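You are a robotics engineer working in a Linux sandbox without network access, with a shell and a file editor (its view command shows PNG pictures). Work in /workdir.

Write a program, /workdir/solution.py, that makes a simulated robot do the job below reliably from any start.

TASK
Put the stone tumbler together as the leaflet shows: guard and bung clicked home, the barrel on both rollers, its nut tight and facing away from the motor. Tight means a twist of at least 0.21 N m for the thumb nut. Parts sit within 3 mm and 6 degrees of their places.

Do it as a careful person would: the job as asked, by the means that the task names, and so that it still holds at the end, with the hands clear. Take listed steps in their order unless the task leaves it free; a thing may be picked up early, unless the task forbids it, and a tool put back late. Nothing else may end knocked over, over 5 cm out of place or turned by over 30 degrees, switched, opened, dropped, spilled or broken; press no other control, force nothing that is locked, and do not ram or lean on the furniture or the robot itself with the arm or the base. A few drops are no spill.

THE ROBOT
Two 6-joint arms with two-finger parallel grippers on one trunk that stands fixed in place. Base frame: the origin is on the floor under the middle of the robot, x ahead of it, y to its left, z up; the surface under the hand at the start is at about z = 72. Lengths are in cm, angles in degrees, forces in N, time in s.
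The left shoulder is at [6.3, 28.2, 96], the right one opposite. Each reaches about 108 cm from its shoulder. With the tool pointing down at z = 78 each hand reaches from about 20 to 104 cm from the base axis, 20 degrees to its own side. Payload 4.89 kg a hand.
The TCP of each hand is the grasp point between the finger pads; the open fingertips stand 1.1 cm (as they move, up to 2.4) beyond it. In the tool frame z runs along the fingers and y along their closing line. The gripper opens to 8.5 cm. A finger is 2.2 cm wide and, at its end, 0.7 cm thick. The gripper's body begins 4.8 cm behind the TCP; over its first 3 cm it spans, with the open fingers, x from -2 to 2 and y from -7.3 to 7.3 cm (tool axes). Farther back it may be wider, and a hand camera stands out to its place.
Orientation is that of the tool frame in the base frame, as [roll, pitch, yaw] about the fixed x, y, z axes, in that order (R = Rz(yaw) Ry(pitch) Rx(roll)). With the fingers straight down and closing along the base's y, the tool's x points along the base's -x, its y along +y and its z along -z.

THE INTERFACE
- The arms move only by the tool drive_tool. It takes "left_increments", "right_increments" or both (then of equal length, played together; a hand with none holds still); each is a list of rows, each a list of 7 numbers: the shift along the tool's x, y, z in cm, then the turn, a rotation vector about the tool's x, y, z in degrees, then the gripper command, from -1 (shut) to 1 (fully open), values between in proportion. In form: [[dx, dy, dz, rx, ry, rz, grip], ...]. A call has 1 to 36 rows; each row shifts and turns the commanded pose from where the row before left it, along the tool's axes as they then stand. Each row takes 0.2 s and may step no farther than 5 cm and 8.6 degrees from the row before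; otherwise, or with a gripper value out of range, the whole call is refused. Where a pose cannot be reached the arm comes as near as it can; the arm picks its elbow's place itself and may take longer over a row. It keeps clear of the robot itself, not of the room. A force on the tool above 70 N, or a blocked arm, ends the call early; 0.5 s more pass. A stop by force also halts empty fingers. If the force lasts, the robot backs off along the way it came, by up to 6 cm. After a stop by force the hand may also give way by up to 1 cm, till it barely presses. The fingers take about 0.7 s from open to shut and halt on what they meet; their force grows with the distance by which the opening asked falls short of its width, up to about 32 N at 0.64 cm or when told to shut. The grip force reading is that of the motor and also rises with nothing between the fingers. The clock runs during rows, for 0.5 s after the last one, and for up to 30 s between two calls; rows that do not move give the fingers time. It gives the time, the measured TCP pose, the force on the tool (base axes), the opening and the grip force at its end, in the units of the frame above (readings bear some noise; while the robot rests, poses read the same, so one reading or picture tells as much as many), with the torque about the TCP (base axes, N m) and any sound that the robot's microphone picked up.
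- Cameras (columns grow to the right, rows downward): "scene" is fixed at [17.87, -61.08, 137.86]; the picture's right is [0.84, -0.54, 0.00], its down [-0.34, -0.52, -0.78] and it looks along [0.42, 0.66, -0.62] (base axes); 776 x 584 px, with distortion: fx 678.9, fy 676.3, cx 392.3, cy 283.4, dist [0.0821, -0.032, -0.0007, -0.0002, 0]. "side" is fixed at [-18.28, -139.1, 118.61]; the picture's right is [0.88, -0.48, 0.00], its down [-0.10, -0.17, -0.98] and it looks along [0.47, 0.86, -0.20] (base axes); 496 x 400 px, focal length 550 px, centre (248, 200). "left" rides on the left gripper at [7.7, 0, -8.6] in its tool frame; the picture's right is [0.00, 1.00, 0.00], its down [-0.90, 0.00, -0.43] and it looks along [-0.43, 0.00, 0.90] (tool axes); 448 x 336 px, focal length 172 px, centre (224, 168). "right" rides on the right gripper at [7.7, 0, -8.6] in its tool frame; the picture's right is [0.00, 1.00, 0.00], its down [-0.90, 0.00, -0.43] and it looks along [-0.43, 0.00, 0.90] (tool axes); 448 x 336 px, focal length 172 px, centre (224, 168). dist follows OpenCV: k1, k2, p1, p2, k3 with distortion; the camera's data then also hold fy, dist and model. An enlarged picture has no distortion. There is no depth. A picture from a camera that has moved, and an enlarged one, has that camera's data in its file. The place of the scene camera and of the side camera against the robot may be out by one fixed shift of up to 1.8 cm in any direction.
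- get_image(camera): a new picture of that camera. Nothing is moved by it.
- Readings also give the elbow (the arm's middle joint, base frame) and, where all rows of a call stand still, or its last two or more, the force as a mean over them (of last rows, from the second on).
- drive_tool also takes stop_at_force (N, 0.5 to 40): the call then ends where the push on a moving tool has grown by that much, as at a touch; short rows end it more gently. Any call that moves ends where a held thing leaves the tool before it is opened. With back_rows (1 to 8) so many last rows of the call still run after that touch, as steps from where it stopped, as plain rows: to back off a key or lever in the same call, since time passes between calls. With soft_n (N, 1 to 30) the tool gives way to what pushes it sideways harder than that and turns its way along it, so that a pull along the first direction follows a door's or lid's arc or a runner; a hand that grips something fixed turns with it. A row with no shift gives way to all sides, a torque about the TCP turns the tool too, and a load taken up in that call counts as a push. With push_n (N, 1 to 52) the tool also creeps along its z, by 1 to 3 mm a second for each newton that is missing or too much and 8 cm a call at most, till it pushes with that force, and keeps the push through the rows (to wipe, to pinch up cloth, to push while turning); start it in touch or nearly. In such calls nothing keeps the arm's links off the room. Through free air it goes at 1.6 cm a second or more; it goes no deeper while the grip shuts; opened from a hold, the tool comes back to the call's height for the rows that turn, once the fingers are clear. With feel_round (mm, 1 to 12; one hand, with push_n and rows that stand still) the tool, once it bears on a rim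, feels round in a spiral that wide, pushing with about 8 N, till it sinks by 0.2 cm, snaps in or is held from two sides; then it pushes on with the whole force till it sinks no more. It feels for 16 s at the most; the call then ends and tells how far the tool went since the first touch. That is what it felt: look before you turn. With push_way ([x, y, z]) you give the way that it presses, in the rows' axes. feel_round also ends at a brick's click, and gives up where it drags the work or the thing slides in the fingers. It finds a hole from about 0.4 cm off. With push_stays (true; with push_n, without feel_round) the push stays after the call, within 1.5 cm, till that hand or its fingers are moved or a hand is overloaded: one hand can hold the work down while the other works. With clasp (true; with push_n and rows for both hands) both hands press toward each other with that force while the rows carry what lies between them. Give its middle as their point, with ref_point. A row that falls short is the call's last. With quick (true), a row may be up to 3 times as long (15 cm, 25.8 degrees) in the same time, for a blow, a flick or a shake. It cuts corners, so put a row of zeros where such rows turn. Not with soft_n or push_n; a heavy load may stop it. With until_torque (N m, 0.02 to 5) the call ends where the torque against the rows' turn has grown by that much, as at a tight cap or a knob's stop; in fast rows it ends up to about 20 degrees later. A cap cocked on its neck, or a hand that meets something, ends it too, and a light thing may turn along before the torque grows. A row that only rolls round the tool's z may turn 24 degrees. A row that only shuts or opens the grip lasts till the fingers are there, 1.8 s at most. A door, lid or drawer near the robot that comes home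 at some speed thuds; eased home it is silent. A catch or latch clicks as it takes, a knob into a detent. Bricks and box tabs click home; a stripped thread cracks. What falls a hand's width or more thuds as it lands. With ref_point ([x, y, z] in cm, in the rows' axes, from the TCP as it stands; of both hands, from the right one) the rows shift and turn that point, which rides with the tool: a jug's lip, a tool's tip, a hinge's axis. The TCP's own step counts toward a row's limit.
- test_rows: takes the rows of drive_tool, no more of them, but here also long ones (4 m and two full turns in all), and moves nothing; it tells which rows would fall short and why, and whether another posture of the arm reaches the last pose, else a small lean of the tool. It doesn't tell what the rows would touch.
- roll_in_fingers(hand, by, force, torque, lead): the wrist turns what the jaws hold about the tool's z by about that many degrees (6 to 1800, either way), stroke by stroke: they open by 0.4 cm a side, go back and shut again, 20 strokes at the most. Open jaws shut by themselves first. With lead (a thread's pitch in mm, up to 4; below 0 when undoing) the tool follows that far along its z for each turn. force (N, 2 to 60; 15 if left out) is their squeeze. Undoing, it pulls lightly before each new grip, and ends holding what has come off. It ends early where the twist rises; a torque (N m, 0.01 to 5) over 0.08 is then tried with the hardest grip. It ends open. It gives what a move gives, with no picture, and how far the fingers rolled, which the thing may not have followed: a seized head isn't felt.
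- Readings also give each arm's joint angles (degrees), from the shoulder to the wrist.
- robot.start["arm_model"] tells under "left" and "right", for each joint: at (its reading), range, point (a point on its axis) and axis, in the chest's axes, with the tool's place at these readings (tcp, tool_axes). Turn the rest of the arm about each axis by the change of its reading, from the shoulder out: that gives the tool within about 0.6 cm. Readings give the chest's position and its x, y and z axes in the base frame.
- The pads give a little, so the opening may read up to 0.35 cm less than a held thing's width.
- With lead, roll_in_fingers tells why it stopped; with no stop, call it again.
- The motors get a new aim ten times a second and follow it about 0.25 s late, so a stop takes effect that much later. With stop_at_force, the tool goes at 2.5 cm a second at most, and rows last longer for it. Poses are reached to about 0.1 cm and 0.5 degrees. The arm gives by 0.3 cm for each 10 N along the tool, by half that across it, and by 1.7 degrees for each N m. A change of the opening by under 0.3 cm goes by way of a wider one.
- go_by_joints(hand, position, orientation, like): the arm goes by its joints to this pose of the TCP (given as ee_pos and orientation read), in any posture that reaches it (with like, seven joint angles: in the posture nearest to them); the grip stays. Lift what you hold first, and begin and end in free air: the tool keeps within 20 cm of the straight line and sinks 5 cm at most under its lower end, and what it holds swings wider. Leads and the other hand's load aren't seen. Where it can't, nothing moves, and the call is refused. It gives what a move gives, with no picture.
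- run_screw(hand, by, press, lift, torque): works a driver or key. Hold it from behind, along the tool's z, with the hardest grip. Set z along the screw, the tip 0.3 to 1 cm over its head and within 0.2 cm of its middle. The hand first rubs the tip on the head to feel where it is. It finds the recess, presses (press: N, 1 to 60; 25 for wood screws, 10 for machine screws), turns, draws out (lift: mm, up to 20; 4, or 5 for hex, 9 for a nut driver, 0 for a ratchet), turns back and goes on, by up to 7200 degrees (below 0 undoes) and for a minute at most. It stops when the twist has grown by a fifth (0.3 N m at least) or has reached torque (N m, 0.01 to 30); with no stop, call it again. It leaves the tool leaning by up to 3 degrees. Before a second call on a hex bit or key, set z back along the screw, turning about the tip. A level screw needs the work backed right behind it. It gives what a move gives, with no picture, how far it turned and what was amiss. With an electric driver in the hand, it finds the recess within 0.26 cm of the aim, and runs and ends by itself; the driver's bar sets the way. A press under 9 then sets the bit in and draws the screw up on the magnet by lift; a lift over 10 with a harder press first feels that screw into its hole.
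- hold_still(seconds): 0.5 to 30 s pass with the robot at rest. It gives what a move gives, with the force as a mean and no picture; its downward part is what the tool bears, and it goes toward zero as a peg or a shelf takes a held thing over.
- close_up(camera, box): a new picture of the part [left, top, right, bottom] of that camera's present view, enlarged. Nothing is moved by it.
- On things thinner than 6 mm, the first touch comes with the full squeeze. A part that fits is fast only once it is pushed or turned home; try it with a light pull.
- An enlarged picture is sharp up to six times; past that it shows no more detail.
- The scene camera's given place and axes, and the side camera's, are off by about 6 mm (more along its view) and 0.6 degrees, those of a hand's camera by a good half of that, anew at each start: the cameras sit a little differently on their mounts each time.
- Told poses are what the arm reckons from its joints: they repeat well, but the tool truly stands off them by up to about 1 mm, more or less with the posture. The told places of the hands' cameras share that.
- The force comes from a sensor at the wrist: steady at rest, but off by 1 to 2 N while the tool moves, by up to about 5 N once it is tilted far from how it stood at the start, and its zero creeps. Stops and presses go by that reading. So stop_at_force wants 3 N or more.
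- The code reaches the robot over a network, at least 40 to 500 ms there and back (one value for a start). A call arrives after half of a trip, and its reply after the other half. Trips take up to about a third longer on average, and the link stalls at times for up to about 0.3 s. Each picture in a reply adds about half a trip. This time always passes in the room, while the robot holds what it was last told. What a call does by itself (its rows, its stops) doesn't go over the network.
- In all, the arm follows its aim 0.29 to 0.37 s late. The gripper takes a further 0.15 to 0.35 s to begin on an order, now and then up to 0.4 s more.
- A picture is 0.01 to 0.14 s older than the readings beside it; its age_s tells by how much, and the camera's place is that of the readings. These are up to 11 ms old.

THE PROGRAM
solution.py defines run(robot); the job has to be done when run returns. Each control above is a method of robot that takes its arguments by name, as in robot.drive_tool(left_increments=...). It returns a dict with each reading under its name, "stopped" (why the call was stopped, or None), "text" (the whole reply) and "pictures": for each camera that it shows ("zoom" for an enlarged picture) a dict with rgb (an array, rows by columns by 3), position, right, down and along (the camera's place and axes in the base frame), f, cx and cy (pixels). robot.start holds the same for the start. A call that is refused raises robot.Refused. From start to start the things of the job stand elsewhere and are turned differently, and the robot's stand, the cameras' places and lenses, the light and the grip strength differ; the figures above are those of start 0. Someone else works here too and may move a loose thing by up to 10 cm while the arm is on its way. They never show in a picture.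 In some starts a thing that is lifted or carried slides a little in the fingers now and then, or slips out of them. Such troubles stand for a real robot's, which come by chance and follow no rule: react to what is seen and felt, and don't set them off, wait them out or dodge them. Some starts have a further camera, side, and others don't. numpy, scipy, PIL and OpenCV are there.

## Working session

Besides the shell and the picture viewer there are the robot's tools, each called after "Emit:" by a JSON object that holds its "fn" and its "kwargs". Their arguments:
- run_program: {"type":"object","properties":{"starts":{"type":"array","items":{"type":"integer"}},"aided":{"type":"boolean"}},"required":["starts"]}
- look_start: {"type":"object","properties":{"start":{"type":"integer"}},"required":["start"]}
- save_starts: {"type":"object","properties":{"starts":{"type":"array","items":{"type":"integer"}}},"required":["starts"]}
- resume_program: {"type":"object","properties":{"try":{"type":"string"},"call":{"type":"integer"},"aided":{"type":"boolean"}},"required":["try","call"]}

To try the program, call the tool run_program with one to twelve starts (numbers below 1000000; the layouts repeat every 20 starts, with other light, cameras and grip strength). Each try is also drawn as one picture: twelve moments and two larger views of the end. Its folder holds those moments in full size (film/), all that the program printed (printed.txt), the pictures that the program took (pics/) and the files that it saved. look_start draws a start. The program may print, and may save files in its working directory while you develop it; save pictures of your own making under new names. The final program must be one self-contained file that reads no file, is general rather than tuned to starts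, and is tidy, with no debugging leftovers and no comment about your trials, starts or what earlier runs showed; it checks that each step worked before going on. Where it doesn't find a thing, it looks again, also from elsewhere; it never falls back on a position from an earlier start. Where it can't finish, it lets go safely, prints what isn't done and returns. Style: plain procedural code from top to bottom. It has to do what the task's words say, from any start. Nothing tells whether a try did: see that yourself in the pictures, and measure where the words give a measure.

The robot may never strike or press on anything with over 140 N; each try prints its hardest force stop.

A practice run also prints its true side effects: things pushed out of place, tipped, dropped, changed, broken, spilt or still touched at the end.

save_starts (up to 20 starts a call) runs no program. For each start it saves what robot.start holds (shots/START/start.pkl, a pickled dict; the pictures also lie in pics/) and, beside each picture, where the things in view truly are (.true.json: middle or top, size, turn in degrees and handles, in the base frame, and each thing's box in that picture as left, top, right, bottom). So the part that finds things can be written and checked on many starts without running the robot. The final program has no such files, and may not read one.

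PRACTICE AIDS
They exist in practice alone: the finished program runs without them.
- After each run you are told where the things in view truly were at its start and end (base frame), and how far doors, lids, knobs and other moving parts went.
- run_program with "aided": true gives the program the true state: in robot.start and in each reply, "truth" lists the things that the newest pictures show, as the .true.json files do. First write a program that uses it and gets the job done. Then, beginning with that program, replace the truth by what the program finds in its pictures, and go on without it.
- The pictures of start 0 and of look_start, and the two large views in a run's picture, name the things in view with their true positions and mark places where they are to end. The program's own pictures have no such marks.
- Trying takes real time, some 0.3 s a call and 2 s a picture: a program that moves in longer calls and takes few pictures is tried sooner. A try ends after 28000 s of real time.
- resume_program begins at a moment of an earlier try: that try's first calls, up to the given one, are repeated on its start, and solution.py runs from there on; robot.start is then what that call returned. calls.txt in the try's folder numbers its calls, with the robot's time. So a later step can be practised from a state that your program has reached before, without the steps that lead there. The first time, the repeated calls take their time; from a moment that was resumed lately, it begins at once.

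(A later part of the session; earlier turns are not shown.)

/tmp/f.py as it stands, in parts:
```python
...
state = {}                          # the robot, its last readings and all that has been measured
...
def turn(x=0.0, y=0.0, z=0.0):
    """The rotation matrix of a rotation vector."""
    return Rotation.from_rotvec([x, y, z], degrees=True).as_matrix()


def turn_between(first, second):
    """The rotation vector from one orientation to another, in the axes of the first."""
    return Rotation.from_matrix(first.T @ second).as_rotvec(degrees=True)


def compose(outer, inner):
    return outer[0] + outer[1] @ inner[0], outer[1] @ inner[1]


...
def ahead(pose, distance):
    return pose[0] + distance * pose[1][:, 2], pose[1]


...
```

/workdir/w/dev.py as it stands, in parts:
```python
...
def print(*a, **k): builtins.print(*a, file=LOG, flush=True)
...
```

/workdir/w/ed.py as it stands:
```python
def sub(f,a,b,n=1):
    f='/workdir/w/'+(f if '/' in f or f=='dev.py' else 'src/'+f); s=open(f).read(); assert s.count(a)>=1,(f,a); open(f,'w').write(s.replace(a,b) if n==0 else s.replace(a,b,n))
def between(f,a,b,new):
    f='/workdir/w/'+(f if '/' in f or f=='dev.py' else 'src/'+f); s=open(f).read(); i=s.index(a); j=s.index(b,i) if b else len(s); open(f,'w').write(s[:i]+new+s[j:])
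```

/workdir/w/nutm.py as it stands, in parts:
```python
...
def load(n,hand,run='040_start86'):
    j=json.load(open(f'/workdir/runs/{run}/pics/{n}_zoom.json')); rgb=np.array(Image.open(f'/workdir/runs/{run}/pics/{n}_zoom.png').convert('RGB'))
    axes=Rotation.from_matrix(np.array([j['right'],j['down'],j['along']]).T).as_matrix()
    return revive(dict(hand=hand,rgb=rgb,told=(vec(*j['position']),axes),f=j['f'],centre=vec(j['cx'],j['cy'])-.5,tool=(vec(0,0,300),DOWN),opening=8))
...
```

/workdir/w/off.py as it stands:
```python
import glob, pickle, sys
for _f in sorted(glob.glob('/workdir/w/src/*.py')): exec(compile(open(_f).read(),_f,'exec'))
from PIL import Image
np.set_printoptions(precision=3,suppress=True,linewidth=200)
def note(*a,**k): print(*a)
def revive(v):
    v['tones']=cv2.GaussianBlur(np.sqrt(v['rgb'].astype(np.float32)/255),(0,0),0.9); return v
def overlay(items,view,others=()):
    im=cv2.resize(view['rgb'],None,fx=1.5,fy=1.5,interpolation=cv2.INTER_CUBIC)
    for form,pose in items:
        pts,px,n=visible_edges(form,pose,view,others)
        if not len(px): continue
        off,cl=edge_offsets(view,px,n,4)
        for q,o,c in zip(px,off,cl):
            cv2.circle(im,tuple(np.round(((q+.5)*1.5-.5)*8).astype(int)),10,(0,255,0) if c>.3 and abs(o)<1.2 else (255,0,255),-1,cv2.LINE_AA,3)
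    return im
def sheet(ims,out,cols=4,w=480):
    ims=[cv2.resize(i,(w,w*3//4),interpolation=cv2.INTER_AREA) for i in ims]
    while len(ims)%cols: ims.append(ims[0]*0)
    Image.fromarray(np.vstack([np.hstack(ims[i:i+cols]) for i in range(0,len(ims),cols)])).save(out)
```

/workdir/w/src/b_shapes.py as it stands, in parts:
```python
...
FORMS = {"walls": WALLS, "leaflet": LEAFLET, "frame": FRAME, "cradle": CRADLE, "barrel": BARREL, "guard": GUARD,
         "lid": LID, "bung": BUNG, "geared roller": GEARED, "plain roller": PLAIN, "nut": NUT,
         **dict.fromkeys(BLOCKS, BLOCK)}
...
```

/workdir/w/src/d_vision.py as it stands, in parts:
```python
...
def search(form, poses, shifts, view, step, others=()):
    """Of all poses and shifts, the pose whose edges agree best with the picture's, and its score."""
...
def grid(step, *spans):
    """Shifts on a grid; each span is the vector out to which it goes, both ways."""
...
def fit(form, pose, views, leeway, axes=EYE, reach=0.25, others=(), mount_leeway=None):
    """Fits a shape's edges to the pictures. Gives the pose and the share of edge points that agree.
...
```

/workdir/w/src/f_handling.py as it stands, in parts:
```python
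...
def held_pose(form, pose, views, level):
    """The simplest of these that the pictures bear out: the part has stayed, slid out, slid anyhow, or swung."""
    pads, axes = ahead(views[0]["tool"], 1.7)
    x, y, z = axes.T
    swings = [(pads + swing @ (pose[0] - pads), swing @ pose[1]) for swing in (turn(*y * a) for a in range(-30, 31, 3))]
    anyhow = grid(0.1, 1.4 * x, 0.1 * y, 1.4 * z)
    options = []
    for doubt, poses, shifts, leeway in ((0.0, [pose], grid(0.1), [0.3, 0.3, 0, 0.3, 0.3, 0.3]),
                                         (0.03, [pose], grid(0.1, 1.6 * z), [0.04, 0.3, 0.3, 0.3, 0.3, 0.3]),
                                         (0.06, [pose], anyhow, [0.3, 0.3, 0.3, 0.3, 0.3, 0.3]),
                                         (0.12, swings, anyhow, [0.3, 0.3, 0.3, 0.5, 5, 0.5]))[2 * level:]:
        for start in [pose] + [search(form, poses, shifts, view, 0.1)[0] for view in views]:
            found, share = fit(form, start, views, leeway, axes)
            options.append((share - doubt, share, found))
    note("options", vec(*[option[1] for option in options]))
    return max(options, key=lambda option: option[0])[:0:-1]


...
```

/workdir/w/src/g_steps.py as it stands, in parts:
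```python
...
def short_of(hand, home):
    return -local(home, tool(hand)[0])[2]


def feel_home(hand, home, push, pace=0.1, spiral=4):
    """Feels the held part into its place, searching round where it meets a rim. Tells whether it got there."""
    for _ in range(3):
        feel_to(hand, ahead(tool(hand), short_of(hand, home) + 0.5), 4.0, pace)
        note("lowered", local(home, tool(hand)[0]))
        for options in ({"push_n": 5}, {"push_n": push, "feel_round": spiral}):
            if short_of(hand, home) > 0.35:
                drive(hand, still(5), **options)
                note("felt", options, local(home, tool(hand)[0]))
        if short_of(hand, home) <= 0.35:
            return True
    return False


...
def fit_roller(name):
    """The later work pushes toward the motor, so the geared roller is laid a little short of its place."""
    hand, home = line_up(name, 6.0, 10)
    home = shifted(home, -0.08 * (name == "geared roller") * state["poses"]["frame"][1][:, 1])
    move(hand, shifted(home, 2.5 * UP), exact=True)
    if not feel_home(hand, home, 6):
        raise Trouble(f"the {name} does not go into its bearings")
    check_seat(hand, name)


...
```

```bash
cd /workdir; grep -h -B1 "held .*roller" runs/02[5-9]*/log.txt runs/03*/log.txt runs/04*/log.txt 2>/dev/null | grep -v "^--" | paste - - | cut -c1-190 | awk '{$1="";print}' | sort -k16 | head -70
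```

```text
 options [0.83 0.83 0.83 0.82 0.82 0.82 0.82 0.82 0.82 0.82 0.82 0.82] [320] held geared roller [ 0.02 -0.01 0. ] [-0. 0.03 -0.07] 0.83
 options [0.77 0.77 0.77 0.83 0.83 0.83 0.83 0.83 0.83 0.83 0.83 0.83] [249] held geared roller [-0. 0.08 0.13] [ 0. 0.01 -0.03] 0.83
 options [0.8 0.8 0.8 0.84 0.84 0.84 0.84 0.84 0.84 0.83 0.83 0.83] [245] held geared roller [-0.01 0.06 0.08] [ 0. 0.05 -0.02] 0.84
 options [0.73 0.73 0.73 0.75 0.76 0.77 0.78 0.71 0.7 0.86 0.87 0.86] [277] held geared roller [-0.06 -0.07 0.13] [ 0. -3.04 -0.04] 0.87
 options [0.65 0.65 0.65 0.67 0.66 0.66 0.66 0.59 0.65 0.84 0.84 0.84] [325] held geared roller [-0.06 0.07 0.2 ] [-0.02 -3.46 0.25] 0.84
 options [0.78 0.78 0.78 0.76 0.77 0.77 0.81 0.81 0.81 0.81 0.77 0.77] [329] held geared roller [-0.07 -0.06 0. ] [-0. 0.02 -0.06] 0.78
 options [0.87 0.87 0.87 0.81 0.81 0.81 0.89 0.89 0.89 0.89 0.85 0.89] [248] held geared roller [-0.07 -0.06 0. ] [-0. 0.06 -0.06] 0.87
 options [0.86 0.86 0.86 0.72 0.71 0.72 0.86 0.85 0.85 0.78 0.78 0.78] [245] held geared roller [-0.09 -0.09 0. ] [ 0. -0. 0.05] 0.86
 options [0.82 0.82 0.82 0.66 0.66 0.66 0.83 0.83 0.83 0.83 0.83 0.83] [276] held geared roller [-0.1 -0.04 0. ] [-0. 0.06 0.16] 0.82
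 options [0.85 0.85 0.85 0.66 0.66 0.66 0.84 0.84 0.84 0.84 0.85 0.85] [240] held geared roller [-0.11 0.01 0. ] [-0. 0.04 0.1 ] 0.85
 options [0.73 0.73 0.73 0.58 0.58 0.58 0.76 0.75 0.75 0.75 0.75 0.75] [242] held geared roller [-0.12 -0.09 0. ] [-0. 0.04 -0.04] 0.73
 options [0.74 0.74 0.74 0.73 0.73 0.73 0.83 0.84 0.84 0.83 0.83 0.83] [239] held geared roller [-0.14 -0.03 0.12] [ 0. 0.02 -0.09] 0.84
 options [0.8 0.8 0.8 0.68 0.68 0.68 0.8 0.81 0.81 0.81 0.81 0.81] [275] held geared roller [-0.15 0.04 0. ] [0. 0.04 0.02] 0.80
 options [0.7 0.7 0.7 0.7 0.7 0.7 0.76 0.78 0.77 0.82 0.81 0.81] [245] held geared roller [-0.2 0.07 0.16] [ 0. 0.07 -0.13] 0.78
 options [0.81 0.81 0.81 0.8 0.8 0.8 0.8 0.8 0.8 0.82 0.82 0.82] [571] held geared roller [0. 0. 0.] [-0. 0.09 -0.12] 0.81
 options [0.78 0.78 0.78 0.82 0.82 0.82 0.82 0.81 0.81 0.82 0.75 0.75] [403] held geared roller [0.01 0.03 0.1 ] [-0. 0.02 0.08] 0.82
 options [0.78 0.78 0.78 0.85 0.85 0.85 0.84 0.84 0.84 0.84 0.85 0.85] [248] held geared roller [0.03 0.01 0.1 ] [0. 0.07 0. ] 0.85
 options [0.84 0.84 0.84 0.82 0.82 0.82 0.86 0.85 0.85 0.86 0.86 0.87] [248] held geared roller [0.07 0.1 0. ] [0. 0.06 0.03] 0.84
 options [0.49 0.49 0.49 0.57 0.57 0.57 0.55 0.55 0.55 0.74 0.78 0.78] [459] held geared roller [0.09 0. 0.12] [-0.02 -6.91 0.23] 0.78
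 options [0.61 0.61 0.61 0.61 0.61 0.61 0.78 0.77 0.77 0.67 0.8 0.8 ] [263] held geared roller [-0.21 -0.02 0.17] [0. 0. 0.13] 0.78
 options [0.86 0.86 0.86 0.87 0.87 0.87 0.87 0.86 0.86 0.89 0.82 0.8 ] [426] held plain roller [ 0.02 -0.03 0. ] [ 0. 0.02 -0.25] 0.86
 options [0.81 0.81 0.81 0.84 0.84 0.84 0.85 0.85 0.85 0.86 0.86 0.86] [279] held plain roller [-0.01 0.08 0.07] [0. 0.02 0.23] 0.84
 options [0.63 0.63 0.63 0.81 0.81 0.81 0.81 0.8 0.8 0.82 0.85 0.85] [283] held plain roller [-0.01 0.08 0.24] [ 0. -0.02 0.22] 0.81
 options [0.84 0.84 0.84 0.86 0.87 0.86 0.86 0.86 0.86 0.85 0.79 0.79] [398] held plain roller [-0.02 -0.04 -0. ] [ 0. -0.04 -0.06] 0.84
 options [0.87 0.87 0.87 0.83 0.83 0.83 0.86 0.86 0.86 0.87 0.87 0.85] [531] held plain roller [-0.04 0.01 0. ] [-0. 0.09 -0.14] 0.87
 options [0.83 0.83 0.83 0.81 0.8 0.8 0.83 0.82 0.83 0.83 0.85 0.85] [475] held plain roller [-0.06 -0.09 -0. ] [ 0. -0.05 0.02] 0.83
 options [0.78 0.78 0.78 0.8 0.55 0.8 0.86 0.86 0.86 0.86 0.86 0.86] [282] held plain roller [-0.08 -0.12 0.1 ] [-0. 0.04 -0.14] 0.86
 options [0.88 0.88 0.88 0.71 0.72 0.72 0.88 0.87 0.87 0.88 0.85 0.86] [271] held plain roller [-0.1 -0.1 0. ] [0. 0.03 0.04] 0.88
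 options [0.73 0.73 0.73 0.69 0.69 0.69 0.81 0.8 0.8 0.81 0.81 0.81] [276] held plain roller [-0.14 0.1 0.13] [-0. 0.01 0.01] 0.81
 options [0.79 0.79 0.79 0.8 0.8 0.8 0.8 0.88 0.87 0.79 0.81 0.84] [273] held plain roller [-0.18 -0.06 0.12] [-0. 0.01 -0.03] 0.88
 options [0.77 0.77 0.77 0.75 0.75 0.75 0.85 0.84 0.84 0.75 0.77 0.77] [279] held plain roller [-0.18 0.08 0.12] [ 0. 0.04 -0.25] 0.85
 options [0.8 0.8 0.8 0.81 0.81 0.81 0.81 0.89 0.89 0.8 0.89 0.89] [282] held plain roller [-0.19 0.01 0.07] [0. 0.01 0.03] 0.89
 options [0.73 0.73 0.73 0.81 0.81 0.81 0.8 0.81 0.81 0.81 0.81 0.81] [337] held plain roller [0. 0. 0.12] [-0. 0. -0.02] 0.81
 options [0.83 0.83 0.83 0.83 0.83 0.83 0.82 0.82 0.82 0.82 0.75 0.78] [279] held plain roller [0.01 0.11 0. ] [-0. 0.05 0.11] 0.83
 options [0.89 0.89 0.89 0.88 0.89 0.89 0.9 0.89 0.89 0.89 0.89 0.89] [282] held plain roller [0.03 0.08 0. ] [-0. 0.06 0.05] 0.89
```

```bash
cd /workdir/w; cat > swing.py <<'E'
exec(open('/workdir/w/off.py').read())
for f in sorted(glob.glob('/workdir/runs/0[234][0-9]*/ov/*.pkl')):
    if int(f.split('/')[3][:3])<25: continue
    d=pickle.load(open(f,'rb')); it=d['items']
    if it[0]!='held' or 'roller' not in it[1]: continue
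    state.update(d['state']); v=revive(d['view']); name=it[1]; form=FORMS[name]
    pose=compose(v['tool'],d['state']['held'][v['hand']][1])
    pads,axes=ahead(v['tool'],1.7); x,y,z=axes.T
    swings=[(pads+s@(pose[0]-pads),s@pose[1]) for s in (turn(*y*a) for a in range(-30,31,3))]
    out=[]
    for start in (pose,search(form,swings,grid(0.1,1.4*x,0.1*y,1.4*z),v,0.1)[0]):
        found,share=fit(form,start,[v],[0.3,0.3,0.3,0.5,5,0.5],axes)
        out+=[(found[0]-pose[0])@axes, round(turn_between(pose[1],found[1])[1],1),round(share,2)]
    print(f[14:25],name[:5],it[2],it[3][:12],'|',*[np.round(o,2) for o in out])
E
python swing.py
```

```text
026_start48 geare [0.07 0.1  0.  ] [0.   0.06 0 | [0.04 0.09 0.06] -0.1 0.87 [0.04 0.09 0.06] -0.1 0.86
026_start48 plain [0.03 0.08 0.  ] [-0.    0.06 | [0.04 0.08 0.03] -0.1 0.89 [0.03 0.08 0.05] 0.0 0.9
026_start49 geare [-0.15  0.04  0.  ] [0.   0.04 0 | [-0.15  0.05  0.07] -0.1 0.79 [-0.07  0.05  0.17] 1.2 0.69
026_start49 plain [0.   0.   0.12] [-0.    0.   | [-0.    0.02  0.09] 0.4 0.83 [0.   0.02 0.1 ] 0.3 0.84
026_start50 geare [-0.21 -0.02  0.17] [0.   0.   0 | [-0.13 -0.05  0.23] 1.2 0.7 [-0.21 -0.05  0.17] 0.0 0.83
026_start51 geare [-0.07 -0.06  0.  ] [-0.    0.06 | [-0.07 -0.05  0.05] -0.3 0.88 [-0.06 -0.05  0.07] -0.1 0.86
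026_start51 plain [-0.08 -0.12  0.1 ] [-0.    0.04 | [-0.06 -0.13  0.04] -0.6 0.86 [-0.05 -0.11  0.35] 2.4 0.75
026_start52 geare [-0.01  0.06  0.08] [ 0.    0.05 | [0.01 0.04 0.06] -0.2 0.85 [0.01 0.04 0.08] -0.2 0.85
026_start52 plain [-0.01  0.08  0.07] [0.   0.02 0 | [-0.03  0.1   0.07] 0.1 0.9 [-0.08  0.1   0.23] -0.9 0.88
026_start53 geare [-0.11  0.01  0.  ] [-0.    0.04 | [-0.11  0.01  0.04] -0.1 0.85 [-0.11  0.01  0.04] -0.1 0.85
026_start53 plain [-0.1 -0.1  0. ] [0.   0.03 0 | [-0.09 -0.13  0.02] -0.1 0.91 [-0.13 -0.14  0.18] 1.0 0.92
026_start54 geare [-0.2   0.07  0.16] [ 0.    0.07 | [-0.2   0.06  0.11] -0.6 0.83 [-0.2   0.06  0.12] -0.6 0.83
026_start54 plain [-0.18  0.08  0.12] [ 0.    0.04 | [-0.08  0.08  0.09] 0.2 0.76 [-0.17  0.1   0.39] 2.5 0.74
026_start55 geare [-0.09 -0.09  0.  ] [ 0.   -0.   | [-0.09 -0.12  0.06] 0.1 0.87 [-0.01 -0.12  0.13] 1.4 0.82
026_start55 plain [0.01 0.11 0.  ] [-0.    0.05 | [-0.01  0.08  0.03] 0.1 0.84 [0.33 0.07 0.11] -2.6 0.83
026_start56 geare [-0.    0.08  0.13] [ 0.    0.01 | [0.   0.08 0.12] -0.0 0.83 [0.   0.08 0.14] 0.0 0.83
026_start56 plain [-0.01  0.08  0.24] [ 0.   -0.02 | [-0.01  0.07  0.22] 0.0 0.82 [-0.01  0.07  0.27] -0.4 0.84
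026_start57 geare [-0.12 -0.09  0.  ] [-0.    0.04 | [-0.1  -0.1   0.05] -0.2 0.73 [-0.1  -0.1   0.06] -0.2 0.74
026_start57 plain [-0.14  0.1   0.13] [-0.    0.01 | [-0.1   0.1   0.11] 0.3 0.79 [-0.11  0.1   0.16] -0.1 0.81
026_start58 geare [-0.14 -0.03  0.12] [ 0.    0.02 | [-0.15 -0.03  0.1 ] -0.1 0.8 [-0.16 -0.03  0.11] -0.1 0.8
026_start58 plain [-0.18 -0.06  0.12] [-0.    0.01 | [-0.06 -0.07  0.09] 0.4 0.76 [-0.16 -0.08  0.34] 2.2 0.85
026_start59 geare [0.03 0.01 0.1 ] [0.   0.07 0 | [0.04 0.01 0.09] -0.3 0.85 [0.04 0.01 0.1 ] -0.2 0.84
026_start59 plain [-0.19  0.01  0.07] [0.   0.01 0 | [-0.17  0.01  0.05] 0.2 0.9 [-0.17  0.01  0.05] 0.2 0.9
031_start73 geare [0. 0. 0.] [-0.    0.09 | [-0.02  0.    0.05] -0.3 0.77 [-0.02  0.    0.05] -0.3 0.77
036_start74 geare [-0.07 -0.06  0.  ] [-0.    0.02 | [-0.08 -0.05  0.09] -0.0 0.8 [ 0.01 -0.05  0.18] 1.3 0.76
036_start74 plain [-0.02 -0.04 -0.  ] [ 0.   -0.04 | [-0.02 -0.02 -0.02] 0.3 0.84 [ 0.01 -0.01  0.14] 2.0 0.81
036_start75 geare [0.01 0.03 0.1 ] [-0.    0.02 | [-0.02  0.02  0.08] -0.2 0.85 [0.07 0.02 0.17] 1.2 0.74
036_start75 plain [-0.06 -0.09 -0.  ] [ 0.   -0.05 | [-0.04 -0.09 -0.04] -0.1 0.83 [-0.03 -0.1   0.17] -2.0 0.81
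036_start76 geare [ 0.02 -0.01  0.  ] [-0.    0.03 | [ 0.02 -0.02  0.04] -0.0 0.8 [ 0.02 -0.02  0.04] -0.0 0.8
036_start76 plain [ 0.02 -0.03  0.  ] [ 0.    0.02 | [-0.   -0.05  0.02] -0.1 0.88 [ 0.01 -0.04  0.28] 2.4 0.76
036_start77 geare [0.09 0.   0.12] [-0.02 -6.91 | [ 0.14 -0.   -0.07] 5.1 0.7 [0.1 0.  0.1] 6.9 0.76
036_start77 plain [-0.04  0.01  0.  ] [-0.    0.09 | [-0.05  0.02  0.09] -0.1 0.86 [-0.05  0.02  0.09] -0.1 0.86
041_start86 geare [-0.06  0.07  0.2 ] [-0.02 -3.46 | [-0.06  0.06  0.2 ] 3.3 0.82 [-0.    0.07  0.31] 4.5 0.85
041_start87 geare [-0.06 -0.07  0.13] [ 0.   -3.04 | [-0.1  -0.07  0.1 ] 3.0 0.9 [-0.09 -0.07  0.12] 3.1 0.92
041_start97 geare [-0.1  -0.04  0.  ] [-0.    0.06 | [-0.11 -0.04  0.06] -0.2 0.83 [-0.11 -0.04  0.06] -0.2 0.82
```

```bash
cd /workdir/w; cat > e1.py <<'E'
exec(open('ed.py').read())
sub('f_handling.py','''the part has stayed, slid out, slid anyhow, or swung."""''','''the part has stayed, slid out, drooped, slid anyhow, or swung."""''')
sub('f_handling.py','''                                         (0.06, [pose], anyhow,''','''                                         (0.06, [pose], grid(0.1), [0.3, 0.3, 0.3, 0.5, 5, 0.5]),
                                         (0.06, [pose], anyhow,''')
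sub('f_handling.py','[2 * level:]','[3 * level:]')
sub('g_steps.py','''def feel_home(hand, home, push, pace=0.1, spiral=4):''','''def feel_home(hand, home, push, pace=0.1, spiral=4, within=0.35):''')
sub('g_steps.py','if short_of(hand, home) > 0.35:','if short_of(hand, home) > within:')
sub('g_steps.py','if short_of(hand, home) <= 0.35:','if short_of(hand, home) <= within:')
sub('g_steps.py','feel_home(hand, home, 6):','feel_home(hand, home, 6, spiral=2, within=0.7):')
E
python e1.py; cat final.py; python final.py; cp ../solution.py final_v3.py; python -m pyflakes ../solution.py; wc ../solution.py
```

```text
"""builds the final solution.py: all of src without the note(...) statements"""
import ast, glob, sys
src = ''.join(open(f).read() for f in sorted(glob.glob('/workdir/w/src/*.py')))
lines = src.split('\n'); drop = set()
for node in ast.walk(ast.parse(src)):
    if isinstance(node, ast.Expr) and isinstance(node.value, ast.Call) and getattr(node.value.func, 'id', '') == 'note':
        drop |= set(range(node.lineno - 1, node.end_lineno))
out = '\n'.join(l for i, l in enumerate(lines) if i not in drop)
tree = ast.parse(out)
# report unused names
used = [n.id for n in ast.walk(tree) if isinstance(n, ast.Name) and isinstance(n.ctx, ast.Load)]
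for node in tree.body:
    names = [node.name] if isinstance(node, (ast.FunctionDef, ast.ClassDef)) else [n.id for n in ast.walk(node) if isinstance(n, ast.Name) and isinstance(n.ctx, ast.Store)] if isinstance(node, ast.Assign) else [(a.asname or a.name) for a in node.names] if isinstance(node, (ast.Import, ast.ImportFrom)) else []
    for n in names:
        if n not in used and n not in ('run', '_'): print('unused global', n)
    if isinstance(node, ast.FunctionDef):
        st = {n.id for n in ast.walk(node) if isinstance(n, ast.Name) and isinstance(n.ctx, ast.Store)} | {a.arg for a in node.args.args}
        ld = {n.id for n in ast.walk(node) if isinstance(n, ast.Name) and isinstance(n.ctx, ast.Load)}
        if st - ld - {'_'}: print('unused in', node.name, st - ld - {'_'})
print(len(out.split('\n')), 'lines; longest', max(map(len, out.split('\n'))))
open(sys.argv[1] if len(sys.argv) > 1 else '/workdir/solution.py', 'w').write(out)
1720 lines; longest 130
 1719 10210 81279 ../solution.py
python3.13: No module named pyflakes
```

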